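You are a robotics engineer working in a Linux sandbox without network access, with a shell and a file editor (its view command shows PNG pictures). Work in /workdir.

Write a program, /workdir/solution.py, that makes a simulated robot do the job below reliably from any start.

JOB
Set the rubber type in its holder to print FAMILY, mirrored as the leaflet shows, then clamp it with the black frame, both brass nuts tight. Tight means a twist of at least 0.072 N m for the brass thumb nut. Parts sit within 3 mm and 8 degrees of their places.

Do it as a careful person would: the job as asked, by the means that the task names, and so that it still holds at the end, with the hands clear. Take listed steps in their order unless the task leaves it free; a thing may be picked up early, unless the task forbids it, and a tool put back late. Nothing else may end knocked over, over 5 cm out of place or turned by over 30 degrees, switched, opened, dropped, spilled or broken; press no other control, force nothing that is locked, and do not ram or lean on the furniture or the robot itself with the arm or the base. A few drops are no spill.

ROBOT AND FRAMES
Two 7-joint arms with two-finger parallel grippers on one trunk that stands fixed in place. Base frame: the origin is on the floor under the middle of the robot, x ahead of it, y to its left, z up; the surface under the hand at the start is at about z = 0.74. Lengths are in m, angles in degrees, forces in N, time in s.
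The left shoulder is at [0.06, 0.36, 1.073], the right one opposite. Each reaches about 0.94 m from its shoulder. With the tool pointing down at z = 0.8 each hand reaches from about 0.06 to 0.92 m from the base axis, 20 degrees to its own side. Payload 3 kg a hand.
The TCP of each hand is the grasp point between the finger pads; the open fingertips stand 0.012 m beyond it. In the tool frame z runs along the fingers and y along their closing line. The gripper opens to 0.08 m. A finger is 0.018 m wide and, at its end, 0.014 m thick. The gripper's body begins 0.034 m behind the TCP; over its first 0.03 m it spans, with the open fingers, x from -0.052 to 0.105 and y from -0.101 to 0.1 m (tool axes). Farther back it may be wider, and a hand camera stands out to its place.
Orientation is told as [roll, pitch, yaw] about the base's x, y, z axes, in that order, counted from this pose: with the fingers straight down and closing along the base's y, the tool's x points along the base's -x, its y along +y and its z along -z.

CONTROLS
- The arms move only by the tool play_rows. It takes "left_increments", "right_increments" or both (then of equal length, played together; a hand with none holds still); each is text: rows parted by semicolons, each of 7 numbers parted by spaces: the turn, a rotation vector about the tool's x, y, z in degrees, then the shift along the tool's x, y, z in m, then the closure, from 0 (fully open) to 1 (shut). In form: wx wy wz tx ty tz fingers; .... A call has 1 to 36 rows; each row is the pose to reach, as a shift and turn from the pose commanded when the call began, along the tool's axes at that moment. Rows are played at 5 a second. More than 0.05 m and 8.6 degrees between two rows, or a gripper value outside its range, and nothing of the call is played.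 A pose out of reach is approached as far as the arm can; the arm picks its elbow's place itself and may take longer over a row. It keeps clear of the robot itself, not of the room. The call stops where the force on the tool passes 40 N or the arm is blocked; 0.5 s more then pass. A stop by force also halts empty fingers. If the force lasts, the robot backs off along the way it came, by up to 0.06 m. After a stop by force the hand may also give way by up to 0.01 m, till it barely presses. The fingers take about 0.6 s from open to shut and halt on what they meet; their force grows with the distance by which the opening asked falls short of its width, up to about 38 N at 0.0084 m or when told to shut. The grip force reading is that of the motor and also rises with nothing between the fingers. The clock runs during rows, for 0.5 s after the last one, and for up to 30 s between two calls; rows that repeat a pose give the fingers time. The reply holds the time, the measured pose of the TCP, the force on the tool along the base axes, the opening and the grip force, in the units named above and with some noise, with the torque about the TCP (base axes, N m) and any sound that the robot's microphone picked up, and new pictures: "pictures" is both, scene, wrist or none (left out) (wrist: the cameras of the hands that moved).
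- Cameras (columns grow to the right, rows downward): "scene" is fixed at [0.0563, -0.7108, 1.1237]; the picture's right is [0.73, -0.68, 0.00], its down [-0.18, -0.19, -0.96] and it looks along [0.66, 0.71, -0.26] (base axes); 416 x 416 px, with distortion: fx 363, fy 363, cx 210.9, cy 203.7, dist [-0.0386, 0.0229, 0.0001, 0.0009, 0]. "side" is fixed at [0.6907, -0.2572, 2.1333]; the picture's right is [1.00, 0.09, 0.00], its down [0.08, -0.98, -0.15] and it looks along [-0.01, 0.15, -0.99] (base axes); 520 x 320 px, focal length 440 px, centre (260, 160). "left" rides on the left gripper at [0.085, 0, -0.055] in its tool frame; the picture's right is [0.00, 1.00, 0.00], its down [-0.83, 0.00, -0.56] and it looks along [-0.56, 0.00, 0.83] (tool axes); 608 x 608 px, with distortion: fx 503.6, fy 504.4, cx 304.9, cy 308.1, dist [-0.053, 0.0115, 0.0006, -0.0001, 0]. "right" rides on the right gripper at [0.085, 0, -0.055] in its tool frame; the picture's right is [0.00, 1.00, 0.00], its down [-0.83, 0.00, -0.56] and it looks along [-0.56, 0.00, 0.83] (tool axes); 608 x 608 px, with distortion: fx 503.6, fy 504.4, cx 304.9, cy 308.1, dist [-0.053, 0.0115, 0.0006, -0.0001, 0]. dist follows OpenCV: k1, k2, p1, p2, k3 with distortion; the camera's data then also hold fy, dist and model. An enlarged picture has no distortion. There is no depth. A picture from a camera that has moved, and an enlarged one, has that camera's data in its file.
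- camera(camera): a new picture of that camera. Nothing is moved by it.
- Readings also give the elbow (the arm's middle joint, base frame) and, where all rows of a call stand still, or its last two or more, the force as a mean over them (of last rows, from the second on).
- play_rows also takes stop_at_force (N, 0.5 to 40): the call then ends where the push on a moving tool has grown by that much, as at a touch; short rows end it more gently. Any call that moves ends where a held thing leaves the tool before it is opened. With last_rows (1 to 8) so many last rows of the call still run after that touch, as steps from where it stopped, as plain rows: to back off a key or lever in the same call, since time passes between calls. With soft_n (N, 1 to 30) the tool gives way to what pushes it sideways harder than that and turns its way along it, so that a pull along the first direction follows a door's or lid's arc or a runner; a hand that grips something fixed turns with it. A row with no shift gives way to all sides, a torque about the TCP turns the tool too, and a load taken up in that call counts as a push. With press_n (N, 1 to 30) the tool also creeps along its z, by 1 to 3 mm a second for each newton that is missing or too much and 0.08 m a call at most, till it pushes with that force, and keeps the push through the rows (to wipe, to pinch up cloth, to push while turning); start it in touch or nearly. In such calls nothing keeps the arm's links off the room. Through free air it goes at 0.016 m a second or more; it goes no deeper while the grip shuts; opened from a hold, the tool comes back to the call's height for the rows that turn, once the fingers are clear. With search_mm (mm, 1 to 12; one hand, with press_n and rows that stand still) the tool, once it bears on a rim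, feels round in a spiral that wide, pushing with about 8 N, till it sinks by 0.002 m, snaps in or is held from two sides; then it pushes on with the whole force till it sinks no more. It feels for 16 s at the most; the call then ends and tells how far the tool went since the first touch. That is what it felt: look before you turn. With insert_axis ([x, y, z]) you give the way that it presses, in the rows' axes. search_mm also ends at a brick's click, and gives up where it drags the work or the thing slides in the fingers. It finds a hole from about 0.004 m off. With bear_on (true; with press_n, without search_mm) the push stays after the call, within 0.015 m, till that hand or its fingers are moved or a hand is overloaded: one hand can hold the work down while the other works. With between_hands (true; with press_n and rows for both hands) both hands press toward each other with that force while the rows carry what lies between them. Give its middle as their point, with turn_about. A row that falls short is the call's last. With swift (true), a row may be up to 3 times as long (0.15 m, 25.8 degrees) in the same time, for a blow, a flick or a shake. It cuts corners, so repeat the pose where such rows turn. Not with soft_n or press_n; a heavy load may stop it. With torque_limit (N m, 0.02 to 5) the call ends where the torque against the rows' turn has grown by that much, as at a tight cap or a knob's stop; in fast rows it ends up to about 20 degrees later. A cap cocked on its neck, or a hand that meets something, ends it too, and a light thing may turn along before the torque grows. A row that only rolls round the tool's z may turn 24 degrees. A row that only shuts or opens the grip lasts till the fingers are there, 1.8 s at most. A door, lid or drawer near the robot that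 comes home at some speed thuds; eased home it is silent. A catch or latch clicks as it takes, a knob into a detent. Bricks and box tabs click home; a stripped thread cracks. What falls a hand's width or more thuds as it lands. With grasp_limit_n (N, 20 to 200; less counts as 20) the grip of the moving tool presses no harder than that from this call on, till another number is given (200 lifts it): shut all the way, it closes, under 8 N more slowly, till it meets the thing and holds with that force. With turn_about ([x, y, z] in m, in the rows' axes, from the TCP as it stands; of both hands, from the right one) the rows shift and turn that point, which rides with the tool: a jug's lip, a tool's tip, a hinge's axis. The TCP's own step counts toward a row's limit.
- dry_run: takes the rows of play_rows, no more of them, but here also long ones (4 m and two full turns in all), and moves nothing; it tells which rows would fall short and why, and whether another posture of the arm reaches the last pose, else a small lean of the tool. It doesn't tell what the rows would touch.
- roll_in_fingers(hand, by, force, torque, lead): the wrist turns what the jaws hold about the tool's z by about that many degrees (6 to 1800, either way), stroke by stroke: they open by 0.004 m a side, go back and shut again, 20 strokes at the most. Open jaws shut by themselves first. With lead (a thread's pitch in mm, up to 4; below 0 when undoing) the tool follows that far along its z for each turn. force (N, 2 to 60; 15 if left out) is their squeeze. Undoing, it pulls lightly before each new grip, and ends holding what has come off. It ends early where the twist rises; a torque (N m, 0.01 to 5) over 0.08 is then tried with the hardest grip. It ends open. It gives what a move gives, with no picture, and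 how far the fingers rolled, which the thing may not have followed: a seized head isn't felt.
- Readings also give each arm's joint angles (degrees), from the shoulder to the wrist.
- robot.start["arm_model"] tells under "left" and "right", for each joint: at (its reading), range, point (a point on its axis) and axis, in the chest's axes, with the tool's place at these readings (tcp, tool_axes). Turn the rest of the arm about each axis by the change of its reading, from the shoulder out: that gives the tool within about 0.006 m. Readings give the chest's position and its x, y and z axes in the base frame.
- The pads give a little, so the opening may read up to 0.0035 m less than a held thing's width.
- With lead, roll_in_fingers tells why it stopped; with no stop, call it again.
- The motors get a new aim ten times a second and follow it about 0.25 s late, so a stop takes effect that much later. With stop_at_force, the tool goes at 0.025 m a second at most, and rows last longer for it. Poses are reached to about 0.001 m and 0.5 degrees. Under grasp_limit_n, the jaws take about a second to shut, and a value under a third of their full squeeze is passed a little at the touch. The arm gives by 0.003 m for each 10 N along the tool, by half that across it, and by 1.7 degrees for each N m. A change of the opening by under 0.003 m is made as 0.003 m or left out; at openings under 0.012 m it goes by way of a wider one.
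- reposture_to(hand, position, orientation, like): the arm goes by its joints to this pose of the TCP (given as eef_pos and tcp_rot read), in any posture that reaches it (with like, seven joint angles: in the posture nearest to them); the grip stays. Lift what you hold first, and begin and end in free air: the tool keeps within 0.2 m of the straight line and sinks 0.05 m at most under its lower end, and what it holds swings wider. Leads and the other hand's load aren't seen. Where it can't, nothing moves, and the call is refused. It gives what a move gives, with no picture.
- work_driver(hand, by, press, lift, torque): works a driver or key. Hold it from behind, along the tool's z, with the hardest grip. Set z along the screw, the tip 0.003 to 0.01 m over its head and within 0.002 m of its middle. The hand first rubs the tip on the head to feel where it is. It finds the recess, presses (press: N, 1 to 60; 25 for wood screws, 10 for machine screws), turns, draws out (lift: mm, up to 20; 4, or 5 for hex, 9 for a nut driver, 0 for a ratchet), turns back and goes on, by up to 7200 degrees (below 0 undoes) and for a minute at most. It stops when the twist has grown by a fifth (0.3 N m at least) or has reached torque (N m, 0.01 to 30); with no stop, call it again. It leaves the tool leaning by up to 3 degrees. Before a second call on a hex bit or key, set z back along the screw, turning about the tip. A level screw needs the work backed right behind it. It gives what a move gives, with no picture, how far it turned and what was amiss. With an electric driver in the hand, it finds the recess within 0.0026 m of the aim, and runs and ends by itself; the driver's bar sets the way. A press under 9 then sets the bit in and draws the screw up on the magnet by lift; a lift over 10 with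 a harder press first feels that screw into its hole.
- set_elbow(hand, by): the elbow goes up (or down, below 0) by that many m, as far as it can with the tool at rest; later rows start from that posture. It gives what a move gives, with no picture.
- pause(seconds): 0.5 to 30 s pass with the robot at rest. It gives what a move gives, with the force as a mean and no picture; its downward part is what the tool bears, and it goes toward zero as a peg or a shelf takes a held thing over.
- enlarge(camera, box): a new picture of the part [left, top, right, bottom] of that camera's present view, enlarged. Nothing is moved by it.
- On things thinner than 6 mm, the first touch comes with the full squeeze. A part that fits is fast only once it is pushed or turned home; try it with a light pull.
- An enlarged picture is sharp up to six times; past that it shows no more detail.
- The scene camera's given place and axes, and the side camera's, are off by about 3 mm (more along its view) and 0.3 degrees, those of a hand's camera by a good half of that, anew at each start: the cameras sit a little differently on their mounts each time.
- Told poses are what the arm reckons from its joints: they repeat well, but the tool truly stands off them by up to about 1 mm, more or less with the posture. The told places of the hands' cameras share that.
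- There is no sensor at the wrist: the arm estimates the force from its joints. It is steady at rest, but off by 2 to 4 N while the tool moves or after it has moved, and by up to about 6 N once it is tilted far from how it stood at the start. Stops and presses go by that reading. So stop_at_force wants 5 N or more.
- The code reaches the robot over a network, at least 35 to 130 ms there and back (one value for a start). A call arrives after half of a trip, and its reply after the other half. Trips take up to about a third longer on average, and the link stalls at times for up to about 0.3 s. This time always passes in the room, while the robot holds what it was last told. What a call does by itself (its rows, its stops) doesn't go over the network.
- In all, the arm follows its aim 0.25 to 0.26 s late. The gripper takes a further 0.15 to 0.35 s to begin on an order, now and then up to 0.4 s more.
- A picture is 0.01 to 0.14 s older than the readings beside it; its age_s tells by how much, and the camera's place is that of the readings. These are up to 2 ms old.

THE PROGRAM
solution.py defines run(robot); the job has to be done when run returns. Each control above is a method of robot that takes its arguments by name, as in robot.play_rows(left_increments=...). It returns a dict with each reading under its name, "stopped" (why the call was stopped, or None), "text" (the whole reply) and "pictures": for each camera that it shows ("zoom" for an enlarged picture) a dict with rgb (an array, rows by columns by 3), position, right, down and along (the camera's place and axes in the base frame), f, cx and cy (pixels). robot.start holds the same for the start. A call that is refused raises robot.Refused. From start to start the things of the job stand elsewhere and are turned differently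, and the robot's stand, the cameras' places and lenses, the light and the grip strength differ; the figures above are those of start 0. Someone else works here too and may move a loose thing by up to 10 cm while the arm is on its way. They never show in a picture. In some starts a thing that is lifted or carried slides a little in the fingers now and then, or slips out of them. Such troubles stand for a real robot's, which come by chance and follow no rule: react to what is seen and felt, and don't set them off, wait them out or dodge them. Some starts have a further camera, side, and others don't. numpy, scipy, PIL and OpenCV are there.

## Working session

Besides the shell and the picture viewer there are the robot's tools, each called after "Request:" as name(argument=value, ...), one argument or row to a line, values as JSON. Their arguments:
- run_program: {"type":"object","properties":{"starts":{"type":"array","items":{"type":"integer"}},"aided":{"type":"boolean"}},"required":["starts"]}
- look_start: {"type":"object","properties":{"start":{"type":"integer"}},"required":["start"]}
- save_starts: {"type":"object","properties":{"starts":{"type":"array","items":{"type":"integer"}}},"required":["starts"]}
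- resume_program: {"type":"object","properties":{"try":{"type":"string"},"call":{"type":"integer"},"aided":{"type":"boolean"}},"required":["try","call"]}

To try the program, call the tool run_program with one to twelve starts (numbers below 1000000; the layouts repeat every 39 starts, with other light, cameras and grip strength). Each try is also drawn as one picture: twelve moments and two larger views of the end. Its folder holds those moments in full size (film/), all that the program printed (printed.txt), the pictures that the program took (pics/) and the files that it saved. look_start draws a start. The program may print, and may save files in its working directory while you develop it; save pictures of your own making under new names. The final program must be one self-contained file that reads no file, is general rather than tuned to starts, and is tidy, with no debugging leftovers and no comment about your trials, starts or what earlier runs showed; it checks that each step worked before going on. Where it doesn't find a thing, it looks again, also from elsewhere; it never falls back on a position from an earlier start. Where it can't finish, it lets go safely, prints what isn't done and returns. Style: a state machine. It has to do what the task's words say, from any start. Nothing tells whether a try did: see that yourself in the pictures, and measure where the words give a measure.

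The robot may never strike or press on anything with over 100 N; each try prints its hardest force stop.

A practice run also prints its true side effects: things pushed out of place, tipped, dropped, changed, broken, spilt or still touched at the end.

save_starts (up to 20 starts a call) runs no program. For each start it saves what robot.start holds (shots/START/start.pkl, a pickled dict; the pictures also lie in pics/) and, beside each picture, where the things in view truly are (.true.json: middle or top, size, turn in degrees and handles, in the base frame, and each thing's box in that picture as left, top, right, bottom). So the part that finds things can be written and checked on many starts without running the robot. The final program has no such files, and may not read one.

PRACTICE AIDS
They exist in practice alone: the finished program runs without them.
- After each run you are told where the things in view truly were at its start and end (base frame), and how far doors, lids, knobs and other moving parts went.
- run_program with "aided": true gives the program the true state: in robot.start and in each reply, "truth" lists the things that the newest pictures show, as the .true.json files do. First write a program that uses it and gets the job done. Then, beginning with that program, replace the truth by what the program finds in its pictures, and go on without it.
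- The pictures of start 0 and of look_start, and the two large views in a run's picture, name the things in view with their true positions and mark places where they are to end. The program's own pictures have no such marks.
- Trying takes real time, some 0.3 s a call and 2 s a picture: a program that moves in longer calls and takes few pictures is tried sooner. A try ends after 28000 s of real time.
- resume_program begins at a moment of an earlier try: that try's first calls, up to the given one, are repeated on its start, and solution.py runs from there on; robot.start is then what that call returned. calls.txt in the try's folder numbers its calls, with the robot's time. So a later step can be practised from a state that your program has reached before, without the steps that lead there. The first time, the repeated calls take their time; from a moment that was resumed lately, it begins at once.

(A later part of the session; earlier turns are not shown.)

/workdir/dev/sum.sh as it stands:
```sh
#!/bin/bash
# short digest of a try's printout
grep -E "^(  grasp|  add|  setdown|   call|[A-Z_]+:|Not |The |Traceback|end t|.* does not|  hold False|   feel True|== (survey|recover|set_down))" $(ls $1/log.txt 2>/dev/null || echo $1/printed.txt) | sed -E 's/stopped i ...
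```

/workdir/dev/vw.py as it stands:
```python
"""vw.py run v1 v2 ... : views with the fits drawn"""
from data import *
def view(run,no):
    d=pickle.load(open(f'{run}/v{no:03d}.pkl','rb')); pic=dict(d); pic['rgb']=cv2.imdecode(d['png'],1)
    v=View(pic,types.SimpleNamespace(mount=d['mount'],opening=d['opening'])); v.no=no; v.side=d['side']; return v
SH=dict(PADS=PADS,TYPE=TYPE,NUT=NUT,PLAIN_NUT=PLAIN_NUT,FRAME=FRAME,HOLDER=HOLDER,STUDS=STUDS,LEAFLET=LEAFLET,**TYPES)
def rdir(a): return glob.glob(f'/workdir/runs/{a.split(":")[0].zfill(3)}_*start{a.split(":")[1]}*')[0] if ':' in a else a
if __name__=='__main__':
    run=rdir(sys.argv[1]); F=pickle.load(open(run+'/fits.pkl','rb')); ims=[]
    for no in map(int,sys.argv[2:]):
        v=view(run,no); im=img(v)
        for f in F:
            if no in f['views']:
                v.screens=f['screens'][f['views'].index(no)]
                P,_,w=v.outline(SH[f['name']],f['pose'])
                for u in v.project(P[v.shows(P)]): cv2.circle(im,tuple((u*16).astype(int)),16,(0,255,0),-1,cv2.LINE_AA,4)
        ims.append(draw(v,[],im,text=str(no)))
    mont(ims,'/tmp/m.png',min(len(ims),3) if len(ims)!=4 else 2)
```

```bash
cd /workdir; cat src/c_shapes.py; cat dev/st.py; cat dev/hm.py
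```

```text
# ---------------------------------------------------------------- shapes (in mm, the origin in the middle of the foot)

def edge(a, b, face1, face2, fillet=0.0, weight=1.0, crease=0.6, pitch=3.0):
    """Points along the edge between two faces: place, direction, both normals, fillet and weights."""
    a, b, face1, face2 = np.array([a, b, face1, face2], float)
    length = np.linalg.norm(b - a)
    count = max(2, round(length / pitch))
    inset = min(1.2 / length, 0.25)
    places = a + np.linspace(inset, 1 - inset, count)[:, None] * (b - a) - fillet * (face1 + face2)
    rest = [*unit(b - a), *face1, *face2, fillet * MM, weight, crease]
    return np.c_[places * MM, np.tile(rest, (count, 1))]


def rim(corners, z, facing, **options):
    """The edges of a level polygon; its walls face to the right of the way round."""
    corners = [np.array([x, y, z], float) for x, y in corners]
    return [edge(a, b, facing * Z, np.cross(unit(b - a), Z), **options)
            for a, b in zip(corners, corners[1:] + corners[:1])]


def rectangle(x, y, middle=0.0):
    return [(middle - x, -y), (middle + x, -y), (middle + x, y), (middle - x, y)]


def posts(x, y, low, high, middle=0.0, **options):
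    return [edge([middle + i * x, j * y, low], [middle + i * x, j * y, high], i * X, j * Y, **options)
            for i in (1, -1) for j in (1, -1)]


def circle(radius, z, facing, flush=False, weight=1.0, count=28):
    """The rim of a cylinder, or a circle that lies flush in a face."""
    around = np.arange(count) * math.tau / count
    out = np.c_[np.cos(around), np.sin(around), 0 * around]
    face = np.tile(facing * Z, (count, 1))
    return [np.c_[(radius * out + z * Z) * MM, np.cross(Z, out), face, face if flush else out,
                  np.tile([0, weight, weight if flush else 0.6 * weight], (count, 1))]]


def box(x, y, z):
    return np.array([x, y, z], float).T * MM


def corners_of(solids):
    return np.array([corner for solid in solids for corner in itertools.product(*solid.T)])


def pierces(points, eye, solid):
    """Whether the line from each point to the eye passes through a box."""
    ray = eye - points
    ray = np.where(abs(ray) < 1e-9, 1e-9, ray)
    a, b = (solid[0] - points) / ray, (solid[1] - points) / ray
    enter, leave = np.minimum(a, b).max(-1), np.maximum(a, b).min(-1)
    return (leave > enter) & (leave > 0) & (enter < 1)


class Shape:
    """The edges that a thing shows and the boxes that it fills."""

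    def __init__(self, edges, solids, cores=(), corners=None):
        self.edges, self.solids, self.cores = np.vstack(edges), np.array(solids), cores
        self.corners = corners_of(solids) if corners is None else corners
        self.middle = (self.corners.min(0) + self.corners.max(0)) / 2
        self.radius = np.linalg.norm(self.corners - self.middle, axis=1).max()

    def outline(self, eye):
        """Place, direction and weight of the edge points that show from a point in the shape's own frame."""
        axis, along, face1, face2, (fillet, weight, crease) = (*np.split(self.edges[:, :12], 4, 1), self.edges[:, 12:].T)
        sight = unit(eye - axis)
        seen1, seen2 = (sight * face1).sum(1), (sight * face2).sum(1)
        both = (seen1 > 0) & (seen2 > 0)
        outward = unit(np.cross(along, sight))
        outward *= np.sign((outward * (face1 + face2)).sum(1))[:, None]
        outward[both] = unit(face1 + face2)[both]
        points = axis + fillet[:, None] * outward
        weight = np.where(both, crease * (np.minimum(seen1, seen2) > 0.08), weight)
        shows = (np.maximum(seen1, seen2) > 0.12) & (weight > 0)
        for core in self.cores:
            shows &= ~pierces(points, eye, core)
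        return points[shows], along[shows], weight[shows]


WORD = 'FAMILY'
LETTERS = {
    'F': [(-7.1, 3.9), (0.8, 3.9), (0.8, 2.3), (-6, 2.3), (-6, -3.2), (0.8, -3.2), (0.8, -9.6), (7.1, -9.6),
          (7.1, 9.6), (-7.1, 9.6)],
    'A': [(-8.8, -9.6), (-2.8, -9.6), (-2, -7.2), (2, -7.2), (2.8, -9.6), (8.8, -9.6), (3.1, 9.6), (-3.1, 9.6)],
    'M': [(-9.3, -9.6), (-3.7, -9.6), (-3.7, -2), (-2.3, -9.6), (2.3, -9.6), (3.7, -2), (3.7, -9.6), (9.3, -9.6),
          (9.3, 9.6), (1.85, 9.6), (0, 1.8), (-1.85, 9.6), (-9.3, 9.6)],
    'I': rectangle(3.15, 9.6),
    'L': [(0.8, -3.5), (-7.1, -3.5), (-7.1, -9.6), (7.1, -9.6), (7.1, 9.6), (0.8, 9.6)],
    'Y': [(-3, -2.2), (-3, -9.6), (3, -9.6), (3, -2.2), (9, 9.6), (2.3, 9.6), (0, 5), (-2.3, 9.6), (-9, 9.6)],
}
PITCH, POCKET_DEPTH, STUD_X, STUD_HEIGHT = 26 * MM, 6 * MM, 112 * MM, 15 * MM
HOLDER_HEIGHT, BOARD_HEIGHT, FLANGE_HEIGHT, FRAME_HEIGHT = 16 * MM, 9 * MM, 6.5 * MM, 7.5 * MM
SLOPE = pose(turn(X, 60), (0, 0, 5.7 * MM))


def type_shape(letter=None):
    """A piece of type: a flange, a body, a cream plate and, if it is known, the raised letter, its top toward y."""
    edges = rim(rectangle(10.2, 11.1), 28.9, 1, crease=1) + rim(rectangle(10.8, 12), 28.4, 1, fillet=0.7, crease=0)
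    edges += posts(10.8, 12, 6.5, 28.4, fillet=0.7) + posts(10.9, 15.9, 0, 6.5, fillet=0.7)
    edges += rim(rectangle(10.9, 15.9), 0, -1, fillet=0.7) + rim(rectangle(10.9, 15.9), 6.5, 1, fillet=0.7)
    if letter:
        edges += rim(LETTERS[letter], 31, 1, fillet=0.3, crease=0) + rim(LETTERS[letter], 29.2, -1)
    cores = [box((-10.1, 10.1), (-10.9, 10.9), (0.7, 28.7)), box((-10.2, 10.2), (-15.2, 15.2), (0.7, 5.8))]
    solids = [box((-10.8, 10.8), (-12, 12), (0, 31)), box((-10.9, 10.9), (-15.9, 15.9), (0, 6.5))]
    return Shape(edges, solids, cores)


def nut_shape(ring=True):
    """The thumb nut; only its top has a sunk ring."""
    edges = circle(10.75, 10.8, 1) + circle(10.6, 0, -1) + posts(10.95, 10.95, 0, 10.9, fillet=10.95, crease=0)
    edges += circle(2.9, 10, 1, flush=True, count=12) + circle(2.8, 0, -1, flush=True, count=12)
    if ring:
        edges += circle(6.8, 11, 1, flush=True, weight=0.4, count=20)
    rims = np.vstack(circle(10.9, 0, -1) + circle(10.9, 10.9, 1))[:, :3]
    return Shape(edges, [box((-10.9, 10.9), (-10.9, 10.9), (0, 10.9))], [box((-7.4, 7.4), (-7.4, 7.4), (0.3, 9.7))], rims)


def at_studs(edges):
    return [run + np.r_[x, np.zeros(14)] for run in edges for x in (STUD_X, -STUD_X)]


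def frame_shape():
    edges = []
    for z, facing in ((7.5, 1), (0, -1)):
        for corners in (rectangle(126, 23), rectangle(77.2, 12.95)[::-1]):
            edges += rim(corners, z, facing, fillet=0.3, crease=0, pitch=5)
    edges += at_studs(circle(3.05, 7.5, 1, flush=True, count=12))
    bars = [((-126, 126), (12.95, 23)), ((-126, 126), (-23, -12.95)), ((77.2, 126), (-23, 23)), ((-126, -77.2), (-23, 23))]
    solids = [box(x, y, (0, 7.5)) for x, y in bars]
    return Shape(edges, solids, [solid + np.array([[0.4], [-0.4]]) * MM for solid in solids])


def studs_shape():
    """What shows of the holder's studs over the frame: their sides and their chamfered tips."""
    edges = circle(1.5, 15, 1, flush=True, count=12) + posts(2.5, 2.5, 8.5, 14, fillet=2.5, crease=0, pitch=1)
    return Shape(at_studs(edges), [box((x - 2.5, x + 2.5), (-2.5, 2.5), (0, 15)) for x in (-112, 112)])


def holder_shape():
    """The holder in its cradle; the origin is in the middle of its top, and x runs along the word."""
    edges = rim(rectangle(128, 28), 0, 1, fillet=0.5, crease=0.5, pitch=6)
    edges.append(STUDS.edges)
    solids = [box((-134, 134), (-35, 35), (-16, -8)), box((-128, 128), (-28, 28), (-16, 0)), *STUDS.solids]
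    for pocket in range(6):
        walls = rectangle(11.7, 16.7, (pocket - 2.5) * 26)[::-1]
        edges += rim(walls, 0, 1, fillet=0.2, weight=0.6, crease=1, pitch=6) + rim(walls, -6, 1, weight=0, crease=0.6, pitch=6)
    return Shape(edges, solids)


def leaflet_shape():
    """The leaflet on its easel, with its lowest row of drawings; the origin is on the table under its front edge."""
    drawings = [[(58, 50), (192.4, 50), (192.4, 76), (58, 76)], [(-93, 62), (38, 47), (41, 74.5), (-91, 89.5)]]
    lines = [pair for corners in drawings for pair in zip(corners, corners[1:] + corners[:1])]
    lines += [((x, 6), (x, 110)) for x in (-210.5, -101, 50.4, 210.5)] + [((-210, -1.5), (210, -1.5))]
    facing = SLOPE[:3, 2]
    edges = [edge(*carry(SLOPE, np.c_[line, (0, 0)] * MM) / MM, facing, facing, crease=1, pitch=8) for line in lines]
    return Shape(edges, [box((-212, 212), (0, 60), (0, 100))])


def pads_shape():
    """The edges of both finger pads that the hand's camera sees, with the gripper open."""
    runs = [[(9.0, 49.15, -6.3), (8.72, 49.32, 9.77), (7.04, 39.38, 10.88), (3.56, 39.38, 11.21)],
            [(-1.35, 39.45, 11.48), (-5.69, 39.22, 10.0), (-8.03, 39.56, 4.84)],
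            [(-7.39, 39.44, 0.04), (-7.58, 39.6, -5.73), (-8.51, 47.92, -5.46)]]
    edges = [edge(np.multiply(a, mirror), np.multiply(b, mirror), X - Z, Z - X, pitch=1)
             for run in runs for a, b in zip(run, run[1:]) for mirror in ((1, 1, 1), (1, -1, 1))]
    return Shape(edges, [box((84, 86), (-1, 1), (-56, -54))])


PADS, STUDS = pads_shape(), studs_shape()
TYPE, NUT, PLAIN_NUT, FRAME = type_shape(), nut_shape(), nut_shape(False), frame_shape()
HOLDER, LEAFLET = holder_shape(), leaflet_shape()
TYPES = {letter: type_shape(letter) for letter in WORD}
GLYPHS = {letter: Shape(rim(LETTERS[letter], 31, 1, fillet=0.3, crease=1, pitch=1.2), TYPE.solids) for letter in WORD}
RING = Shape(circle(6.8, 10.9, 1, flush=True, count=40), NUT.solids)
GROUND = np.array([box((-2000, 2000), (-2000, 2000), (-125, -25)), box((-310, 310), (-100, 150), (-25, -16))])
HOLDER_CORE = np.array([box((-128, 128), (-28, 28), (-40, -4))])
EASEL = np.array([box((-215, 215), (-10, 305), (-150, 3))])


def hand_solids(opening):
    """The boxes that a hand fills, in its tool frame: the fingers with their way inward, then the rest with a margin."""
    half = opening / 2 / MM
    fingers = [box((-width, width), sorted((side * (half - 4), side * (half + thick))), z) for side in (1, -1)
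               for width, thick, z in ((9, 14.5, (0, 12)), (9.5, 19, (-14, 0)), (11, 27, (-34, -14)))]
    rest = [box((-23, 23), (-103, 103), (-52, -32)), box((-34, 34), (-103, 103), (-107, -52)),
            box((-54, -28), (-19, 19), (-80, -41)), box((72, 112), (-14, 14), (-84, -46)),
            box((30, 100), (-14, 14), (-104, -72)), box((-47, 47), (-47, 47), (-260, -105)),
            box((-35, 35), (0, 93), (-153, -105))]
    return np.array(fingers + rest)


def clearance(poses, solids, obstacles):
    """For each pose, at least how far the boxes that ride on it keep from (pose, boxes) obstacles; below 0 if not clear."""
    middle, half = solids.mean(-2), (solids[..., 1, :] - solids[..., 0, :]) / 2
    least = np.full(len(poses), 1.0)
    for frame, boxes in obstacles:
        local = inverse(frame) @ poses
        axes, size = local[:, :3, :3], (boxes[:, 1] - boxes[:, 0]) / 2
        line = (middle @ axes.transpose(0, 2, 1) + local[:, None, :3, 3])[:, :, None] - boxes.mean(1)
        theirs = abs(line) - size - (half @ abs(axes).transpose(0, 2, 1))[:, :, None]
        ours = abs(line @ axes[:, None]) - half[..., None, :] - (size @ abs(axes))[:, None]
        apart = [np.linalg.norm(gaps.clip(0), axis=-1) + gaps.max(-1).clip(None, 0) for gaps in (theirs, ours)]
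        least = np.minimum(least, np.maximum(*apart).min((1, 2)))
    return least
from vw import *
def state(a,n):
    S=pickle.load(open(f'{rdir(a)}/s{n:03d}.pkl','rb')); B=Bench(); B.__dict__.update(S['bench']); parts=[]
    for kind,d in S['bench']['parts']:
        p=getattr(core,kind)(*([None,None] if kind=='Type' else [None])); p.__dict__.update(d); p.home=HOMES[d['home'].index(True)] if True in d['home'] else None; parts.append(p)
    B.parts=parts; arms=[Arm(types.SimpleNamespace(start=S['start']),x[0]) for x in S['arms']]
    return S,B,arms
"""offline measure_holder over runs"""
from st import *
import re,os
TR={1:(.615,.03),22:None}
def cases(a):
    run=rdir(a); f=run+'/log.txt' if os.path.exists(run+'/log.txt') else run+'/printed.txt'
    F=pickle.load(open(run+'/fits.pkl','rb')); st=None
    for l in open(f):
        m=re.match(r'== (\w+) t\d+ call(\d+)',l)
        if m: st=m[1],int(m[2])
        m=re.match(r'\s+best measure_holder v(\[.*?\]) q([\d.]+) at (\[.*?\])',l)
        if m: yield run,F,st,eval(m[1]),float(m[2]),np.array(eval(m[3]))
def go(a):
    out=[]
    for run,F,(name,n),nos,q,at in cases(a):
        S,B,arms=state(a,n)
        if S['state']!=name and name not in('review',): 
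            if not(name=='bring' and S['state']=='set_down'): continue
        V=[view(run,k) for k in nos]; p=B.parts[S['part']] if S['part'] is not None else None
        if name=='confirm': p.home=HOMES[S['place'][0]]; p.pose=B.holder@S['place'][1]
        if name=='bring':
            g=[f for f in F if f['who']=='measure_hold' and f['views']==nos]; p.pose=g[-1]['pose'] if g else V[0].tool@S['hold']
        B.holder=B.holder.copy(); g=B.holder.copy(); t=time.time(); Q=[]
        old=core.best_fit
        def bf(*a,**k): r=old(*a,**k); Q.append(r); return r
        core.best_fit=bf; ok=B.measure_holder(V); core.best_fit=old
        c=carry(B.holder,HOLDER.middle); c0=carry(g,HOLDER.middle); c1=carry(Q[0][0],HOLDER.middle)
        out.append(f"{name[:4]:4} {str(p and p.name)[:3]:3} v{nos[0]:<3} {V[0].side[0]} old q{q:.2f} {((at-c0)*1e3).round(1)} new q{Q[0][1]:.2f} {((c-c0)*1e3).round(1)} ref{((c-c1)*1e3).round(1)} y{c[1]*1e3:.1f} {time.time()-t:.1f}s")
        out[-1]=(out[-1],np.linalg.norm(at-c),Q[0][1])
    return out
if __name__=='__main__':
    np.set_printoptions(suppress=True)
    for a in sys.argv[1:]:
        o=go(a); print('##',a,len(o),'min q',round(min(x[2] for x in o),2))
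        for s,d,q in o:
            if d>0.6e-3 or q<0.55: print(s)
```

```bash
cd /workdir; for s in 43 45 53; do echo "##### $s"; dev/sum.sh runs/024_start$s 150 | grep -v -E 'reposture|roll_in|setdown'; done; cat dev/ed.py; sed -n 175,240p src/d_vision.py
```

```text
##### 43
== survey t22 call10 cpu6
  add frame [0.7206,-0.1196,0.7529] tilt0 yaw90
  add F [0.7323,0.0848,0.7647] tilt0 yaw46
  add Y [0.6989,-0.2771,0.7647] tilt0 yaw-53
  add A [0.6762,-0.3633,0.7647] tilt0 yaw105
  add nut [0.7867,-0.0507,0.7456] tilt0 yaw-23
  add nut [0.5316,-0.2015,0.7546] tilt0 yaw-1
  add None [0.7624,0.2188,0.7549] tilt101 yaw-179
  add L [0.7091,0.1849,0.7647] tilt0 yaw-20
  add None [0.8004,-0.3372,0.7511] tilt90 yaw-47
  grasp F [0.7323,0.0848,0.7647] tilt0 yaw46 -> left c0.3 [0.7323,0.0848,0.7699] y46 p0 r0 w36
  grasp A [0.6762,-0.3633,0.7647] tilt0 yaw105 -> right c0.3 [0.6762,-0.3633,0.7699] y105 p0 r0 w36
  grasp None [0.7624,0.2188,0.7549] tilt101 yaw-179 -> left c7.3 [0.7623,0.2239,0.7569] y-89 p-27 r0 w31
  grasp M [0.7618,0.2215,0.7546] tilt101 yaw-179 -> left c7.0 [0.7617,0.2266,0.7566] y-89 p-27 r0 w31
== set_down t224 call99 cpu62
   call play_rows  -> the held thing left the tool  [0.4444,-0.0594,0.8112] open 0.0 F [-0.2, 2.4, 1.7]
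SET_DOWN: the held thing left the tool
== recover t228 call100 cpu62
== survey t231 call102 cpu62
  add M [0.3031,-0.1728,0.7557] tilt0 yaw171
  grasp M [0.3031,-0.1728,0.7557] tilt0 yaw171 -> left c0.0 [0.3031,-0.1728,0.7609] y171 p0 r0 w36
  grasp None [0.8004,-0.3372,0.7511] tilt90 yaw-47 -> right c22.7 [0.8028,-0.3386,0.7561] y-0 p-18 r0 w50
== set_down t294 call132 cpu73
  add None [0.4442,-0.0645,0.7511] tilt90 yaw108
  grasp None [0.4442,-0.0645,0.7511] tilt90 yaw108 -> left c6.9 [0.4459,-0.0581,0.7571] y-105 p-27 r0 w36
  grasp I [0.4441,-0.0655,0.7508] tilt90 yaw-128 -> left c6.6 [0.4458,-0.0591,0.7568] y-105 p-27 r0 w36
== set_down t343 call153 cpu81
   call play_rows  -> the held thing left the tool  [0.445,-0.063,0.8252] open 0.0 F [-0.9, 2.4, 0.3]
SET_DOWN: the held thing left the tool
== recover t346 call154 cpu81
== survey t349 call156 cpu81
  add I [0.4933,-0.0103,0.7511] tilt90 yaw-145
  grasp I [0.4933,-0.0103,0.7511] tilt90 yaw-145 -> right c7.2 [0.4884,-0.0126,0.7561] y25 p-18 r0 w36
== set_down t386 call172 cpu89
  add I [0.4485,-0.0479,0.7557] tilt0 yaw75
  grasp I [0.4485,-0.0479,0.7557] tilt0 yaw75 -> right c0.0 [0.4485,-0.0479,0.7609] y75 p0 r0 w36
  grasp L [0.7091,0.1849,0.7647] tilt0 yaw-20 -> left c0.3 [0.7091,0.1849,0.7699] y-20 p0 r0 w36
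  grasp Y [0.6989,-0.2771,0.7647] tilt0 yaw-53 -> right c0.7 [0.6989,-0.2771,0.7699] y127 p0 r0 w36
  grasp frame [0.7206,-0.1196,0.7529] tilt0 yaw90 -> right c0.5 [0.7205,-0.1596,0.7625] y90 p-0 r-0 w60
  grasp nut [0.7867,-0.0507,0.7456] tilt0 yaw-23 -> right c0.4 [0.7867,-0.0507,0.7536] y-0 p0 r0 w31
   feel True err[-0.6,0.7,3.2] F[-0.9, -2.3, 0.5]
  grasp nut [0.5316,-0.2015,0.7546] tilt0 yaw-1 -> right c0.0 [0.5316,-0.2015,0.7626] y70 p0 r0 w31
   feel True err[0.,0.2,2.9] F[-0.4, -0.5, 0.7]
  grasp nut [0.6158,-0.0076,0.777] tilt0 yaw30 -> right c7.5 [0.6158,-0.0076,0.785] y70 p0 r0 w31
   feel True err[-0.3,-0.4,0.4] F[-2.4, -1.8, -0.3]
The type is set and clamped.
end t 906.2 views 81 troubles 2
##### 45
== survey t20 call10 cpu6
  add frame [0.7696,-0.0216,0.7526] tilt0 yaw90
  add M [0.6106,0.1638,0.7644] tilt0 yaw-29
  add A [0.6319,-0.1855,0.7644] tilt0 yaw53
  add F [0.7963,0.1751,0.7644] tilt0 yaw-3
  add Y [0.7572,-0.1793,0.7644] tilt0 yaw-155
  add nut [0.8423,-0.0783,0.7453] tilt0 yaw29
  add L [0.7826,0.3019,0.7605] tilt20 yaw149
  add nut [0.5997,-0.2901,0.7543] tilt0 yaw-4
  add I [0.694,-0.2428,0.7644] tilt0 yaw15
  grasp F [0.7963,0.1751,0.7644] tilt0 yaw-3 -> left c0.3 [0.7963,0.1751,0.7696] y-3 p0 r0 w36
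   feel True err[0.5,-0.3,6.] F[-1.1, 1.1, 0.4]
   call play_rows search -> SANK  [0.6632,-0.0871,0.7796] open 0.024 F [0.8, 0.8, 1.5]
  grasp A [0.6319,-0.1855,0.7644] tilt0 yaw53 -> left c0.0 [0.6319,-0.1855,0.7696] y53 p0 r0 w36
  grasp M [0.6106,0.1638,0.7644] tilt0 yaw-29 -> left c0.0 [0.6106,0.1638,0.7696] y-29 p0 r0 w36
  grasp I [0.694,-0.2428,0.7644] tilt0 yaw15 -> right c0.3 [0.694,-0.2428,0.7696] y-165 p0 r0 w36
  grasp L [0.7826,0.3019,0.7605] tilt20 yaw149 -> left c0.4 [0.7825,0.3042,0.7668] y-34 p0 r-16 w36
   feel True err[0.6,0.2,6.] F[-0.6, -0.5, 0.9]
   call play_rows search -> SANK  [0.6645,0.0185,0.781] open 0.024 F [-0.9, -0.6, 1.0]
  grasp Y [0.7572,-0.1793,0.7644] tilt0 yaw-155 -> right c1.7 [0.7572,-0.1793,0.7708] y30 p-9 r0 w37
  grasp frame [0.7696,-0.0216,0.7526] tilt0 yaw90 -> right c0.7 [0.7695,-0.0616,0.7622] y90 p-0 r-0 w60
   call play_rows  -> the held thing left the tool  [0.7709,-0.0597,0.808] open 0.0 F [-0.9, 0.4, -0.9]
LIFT: the held thing left the tool
== recover t369 call170 cpu72
== survey t372 call172 cpu72
  add frame [0.7714,-0.0231,0.7526] tilt0 yaw90
  grasp frame [0.7714,-0.0231,0.7526] tilt0 yaw90 -> right c0.9 [0.7714,-0.0631,0.7622] y90 p-0 r-0 w60
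  grasp nut [0.8423,-0.0783,0.7453] tilt0 yaw29 -> right c7.4 [0.8399,-0.0779,0.7559] y-10 p-18 r0 w31
   call play_rows  -> the held thing left the tool  [0.8388,-0.0777,0.8006] open 0.0 F [0.2, -0.5, -1.8]
LIFT: the held thing left the tool
== recover t424 call203 cpu80
== survey t427 call205 cpu80
  add nut [0.8364,-0.0793,0.7453] tilt0 yaw-162
  grasp nut [0.5997,-0.2901,0.7543] tilt0 yaw-4 -> right c0.0 [0.5997,-0.2901,0.7623] y116 p0 r0 w31
   feel True err[0.2,0.,2.] F[-1.2, -0.6, -0.4]
  grasp nut [0.8364,-0.0793,0.7453] tilt0 yaw-162 -> right c7.3 [0.8351,-0.0795,0.7552] y10 p-9 r0 w31
== set_down t630 call236 cpu87
  add nut [0.496,-0.0102,0.7453] tilt0 yaw97
  grasp nut [0.496,-0.0102,0.7453] tilt0 yaw97 -> right c0.0 [0.496,-0.0102,0.7533] y97 p0 r0 w31
  grasp nut [0.6652,-0.1321,0.7779] tilt0 yaw30 -> right c7.5 [0.6652,-0.1321,0.7859] y90 p0 r0 w31
The type is set and clamped.
end t 860.5 views 76 troubles 2
##### 53
== survey t22 call11 cpu6
  add frame [0.7187,-0.1186,0.7528] tilt0 yaw90
  add F [0.7264,0.0472,0.7645] tilt0 yaw-87
  add M [0.6119,0.1573,0.7645] tilt0 yaw178
  add A [0.7504,-0.3937,0.7645] tilt0 yaw-133
  add nut [0.5524,-0.1406,0.7545] tilt0 yaw8
  add nut [0.7802,0.0181,0.7455] tilt0 yaw-11
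  add Y [0.6602,-0.3178,0.7645] tilt0 yaw16
  add I [0.7739,-0.2782,0.7614] tilt30 yaw83
  add L [0.5827,0.2204,0.7509] tilt90 yaw89
  grasp F [0.7264,0.0472,0.7645] tilt0 yaw-87 -> left c0.0 [0.7264,0.0472,0.7697] y-87 p0 r0 w36
== survey t151 call60 cpu59
  add F [0.7322,0.111,0.7645] tilt0 yaw-85
  grasp F [0.7322,0.111,0.7645] tilt0 yaw-85 -> left c0.0 [0.7322,0.111,0.7697] y-85 p0 r0 w36
   feel True err[0.4,-0.5,6.1] F[-1.2, 0.0, 2.1]
   call play_rows search -> SANK  [0.6146,-0.1836,0.7799] open 0.0242 F [-0.8, 0.5, 1.2]
  grasp A [0.7504,-0.3937,0.7645] tilt0 yaw-133 -> right c0.3 [0.7504,-0.3937,0.7697] y47 p0 r0 w36
   call play_rows  -> the held thing left the tool  [0.7513,-0.3941,0.8127] open 0.0 F [-0.2, 1.7, 1.2]
LIFT: the held thing left the tool
== recover t218 call91 cpu70
== survey t221 call93 cpu70
  add A [0.7508,-0.3944,0.7645] tilt0 yaw-134
  grasp A [0.7508,-0.3944,0.7645] tilt0 yaw-134 -> right c0.0 [0.7508,-0.3944,0.7697] y46 p0 r0 w36
  grasp M [0.6119,0.1573,0.7645] tilt0 yaw178 -> right c0.0 [0.6119,0.1573,0.7697] y-2 p0 r0 w36
  grasp I [0.7739,-0.2782,0.7614] tilt30 yaw83 -> right c5.0 [0.7779,-0.2784,0.7684] y-7 p0 r-2 w31
== set_down t297 call137 cpu81
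  add I [0.4439,-0.0596,0.7555] tilt0 yaw150
  grasp I [0.4439,-0.0596,0.7555] tilt0 yaw150 -> right c0.0 [0.4439,-0.0596,0.7607] y150 p0 r0 w36
   feel True err[0.2,0.6,4.5] F[-0.9, 1.6, 2.1]
   call play_rows search -> SANK  [0.612,-0.1071,0.7803] open 0.0242 F [0.6, 2.5, 2.4]
  grasp L [0.5827,0.2204,0.7509] tilt90 yaw89 -> left c6.9 [0.5782,0.2254,0.7569] y-48 p-27 r0 w36
== set_down t376 call172 cpu89
   call play_rows  -> the held thing left the tool  [0.4578,-0.0334,0.8557] open 0.0 F [-1.0, 1.5, 0.5]
SET_DOWN: the held thing left the tool
== recover t379 call173 cpu90
== survey t381 call174 cpu90
  add L [0.5558,0.0419,0.7638] tilt101 yaw-48
  grasp L [0.5558,0.0419,0.7638] tilt101 yaw-48 -> right c7.6 [0.552,0.0385,0.7658] y42 p-27 r0 w31
== set_down t418 call190 cpu97
  add L [0.4456,-0.0519,0.7555] tilt0 yaw-15
  grasp L [0.4456,-0.0519,0.7555] tilt0 yaw-15 -> right c0.0 [0.4456,-0.0519,0.7607] y165 p0 r0 w36
  grasp Y [0.6602,-0.3178,0.7645] tilt0 yaw16 -> right c0.0 [0.6602,-0.3178,0.771] y-164 p-9 r0 w36
  grasp frame [0.7187,-0.1186,0.7528] tilt0 yaw90 -> right c0.9 [0.7188,-0.1586,0.7623] y90 p0 r-0 w60
  grasp nut [0.5524,-0.1406,0.7545] tilt0 yaw8 -> right c0.0 [0.5524,-0.1406,0.7625] y-172 p0 r0 w31
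   feel True err[0.3,0.2,2.4] F[-0.7, 0.4, 4.6]
  grasp nut [0.7802,0.0181,0.7455] tilt0 yaw-11 -> right c6.0 [0.779,0.0181,0.7554] y4 p-9 r0 w31
== set_down t722 call274 cpu111
  add nut [0.4436,-0.0596,0.7455] tilt0 yaw106
  grasp nut [0.4436,-0.0596,0.7455] tilt0 yaw106 -> right c0.0 [0.4436,-0.0596,0.7535] y166 p0 r0 w31
   feel True err[0.,0.,1.9] F[-0.6, 2.3, 4.9]
  grasp nut [0.6135,-0.0076,0.7785] tilt0 yaw30 -> right c7.5 [0.6135,-0.0076,0.7865] y100 p0 r0 w31
The type is set and clamped.
end t 956.7 views 88 troubles 2
def sub(path, old, new, count=1):
    path='/workdir/'+path
    s = open(path).read(); assert old in s, (path, old); open(path, 'w').write(s.replace(old, new, count))
a='src/a_geom.py'; b='src/b_arm.py'; c='src/c_shapes.py'; d='src/d_vision.py'; e='src/e_parts.py'; f='src/f_things.py'; g='src/g_job.py'; h='dev/hooks.py'
        placing = pose(rotation, centre - rotation @ shape.middle)
        total = 0
        for view, windows in zip(views, maps):
            points, along, weight = view.outline(shape, placing)
            drop = (points - view.eye) / (view.eye[2] - points[:, 2:])
            cells = np.round((points + drop * (points[:, 2:] - centre[2]) - centre)[:, :2] / cell).astype(int)
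            cells = cells.clip(-margin, margin) + margin
            along = along + drop * along[:, 2:]
            bins = np.round(np.arctan2(along[:, 1], along[:, 0]) / math.pi * len(windows)).astype(int) % len(windows)
            score = np.tensordot(weight.astype(np.float32), windows[bins, cells[:, 0], cells[:, 1]], 1) - 0.12 * weight.sum()
            slant = (centre - view.eye)[:2] / (view.eye[2] - centre[2])
            starts = (slack + np.round(np.outer(rises, slant) / cell)).astype(int).clip(0, 2 * slack)
            total = total + np.array([score[i:i + 2 * span + 1, j:j + 2 * span + 1] for i, j in starts])
        k, i, j = np.unravel_index(total.argmax(), total.shape)
        tries.append((total[k, i, j], shifted(placing, [(i - span) * cell, (j - span) * cell, rises[k]])))
    tries.sort(key=lambda entry: -entry[0])
    return [placing for _, placing in tries[:keep]]


def best_fit(shape, views, guesses, toll=0.0, **options):
    """The best of the fits from several guesses; each pays a toll for every metre that it ends from the first guess."""
    fits = [fit(shape, views, guess, **options) for guess in guesses]
    return max(fits, key=lambda found: found[1] - toll * gap(found[0], guesses[0])[0], default=(None, 0.0))


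def grown(solids, margin):
    return solids + np.array([[-margin], [margin]])


class Clutter:
    """Where on a level plane some pictures show edges that run in several directions, as those of small things do."""

    def __init__(self, views, grid):
        self.views, self.grid = views, grid
        self.free = [True] * len(views)
        self.edges = []
        for view in views:
            red, green, blue = view.sample(grid).transpose(2, 0, 1)
            colour = np.dstack([0.6 * green, 1.5 * (red - green), 1.5 * (green - blue)])
            dx, dy = (cv2.Sobel(colour, cv2.CV_32F, *order) / 8 for order in ((0, 1), (1, 0)))
            xx, yy, xy = ((a * b).sum(2) for a, b in ((dx, dx), (dy, dy), (dx, dy)))
            weight = np.clip((np.sqrt(xx + yy) - 0.008) / 0.05, 0, 1)
            self.edges.append(np.dstack([xx + yy, xx - yy, 2 * xy]) * (weight / (xx + yy + 1e-9))[..., None])

    def hide(self, screens):
        """Leaves out what the pictures show of these things, be they over the plane or under it."""
        self.free = [free & view.behind(screens).shows(view.eye + 1.2 * (self.grid - view.eye))
                     for view, free in zip(self.views, self.free)]

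    def scores(self):
        """How much each point of the grid looks like a small thing."""
        total = seen = 0
        for edges, free in zip(self.edges, self.free):
            free = cv2.erode(free.astype(np.float32), np.ones((3, 3)))
            mean = cv2.GaussianBlur(np.dstack([edges * free[..., None], free]), (0, 0), 6)
            total, seen = total + mean[..., 0] - np.hypot(mean[..., 1], mean[..., 2]), seen + mean[..., 3]
        return total / (seen + 0.3)
```

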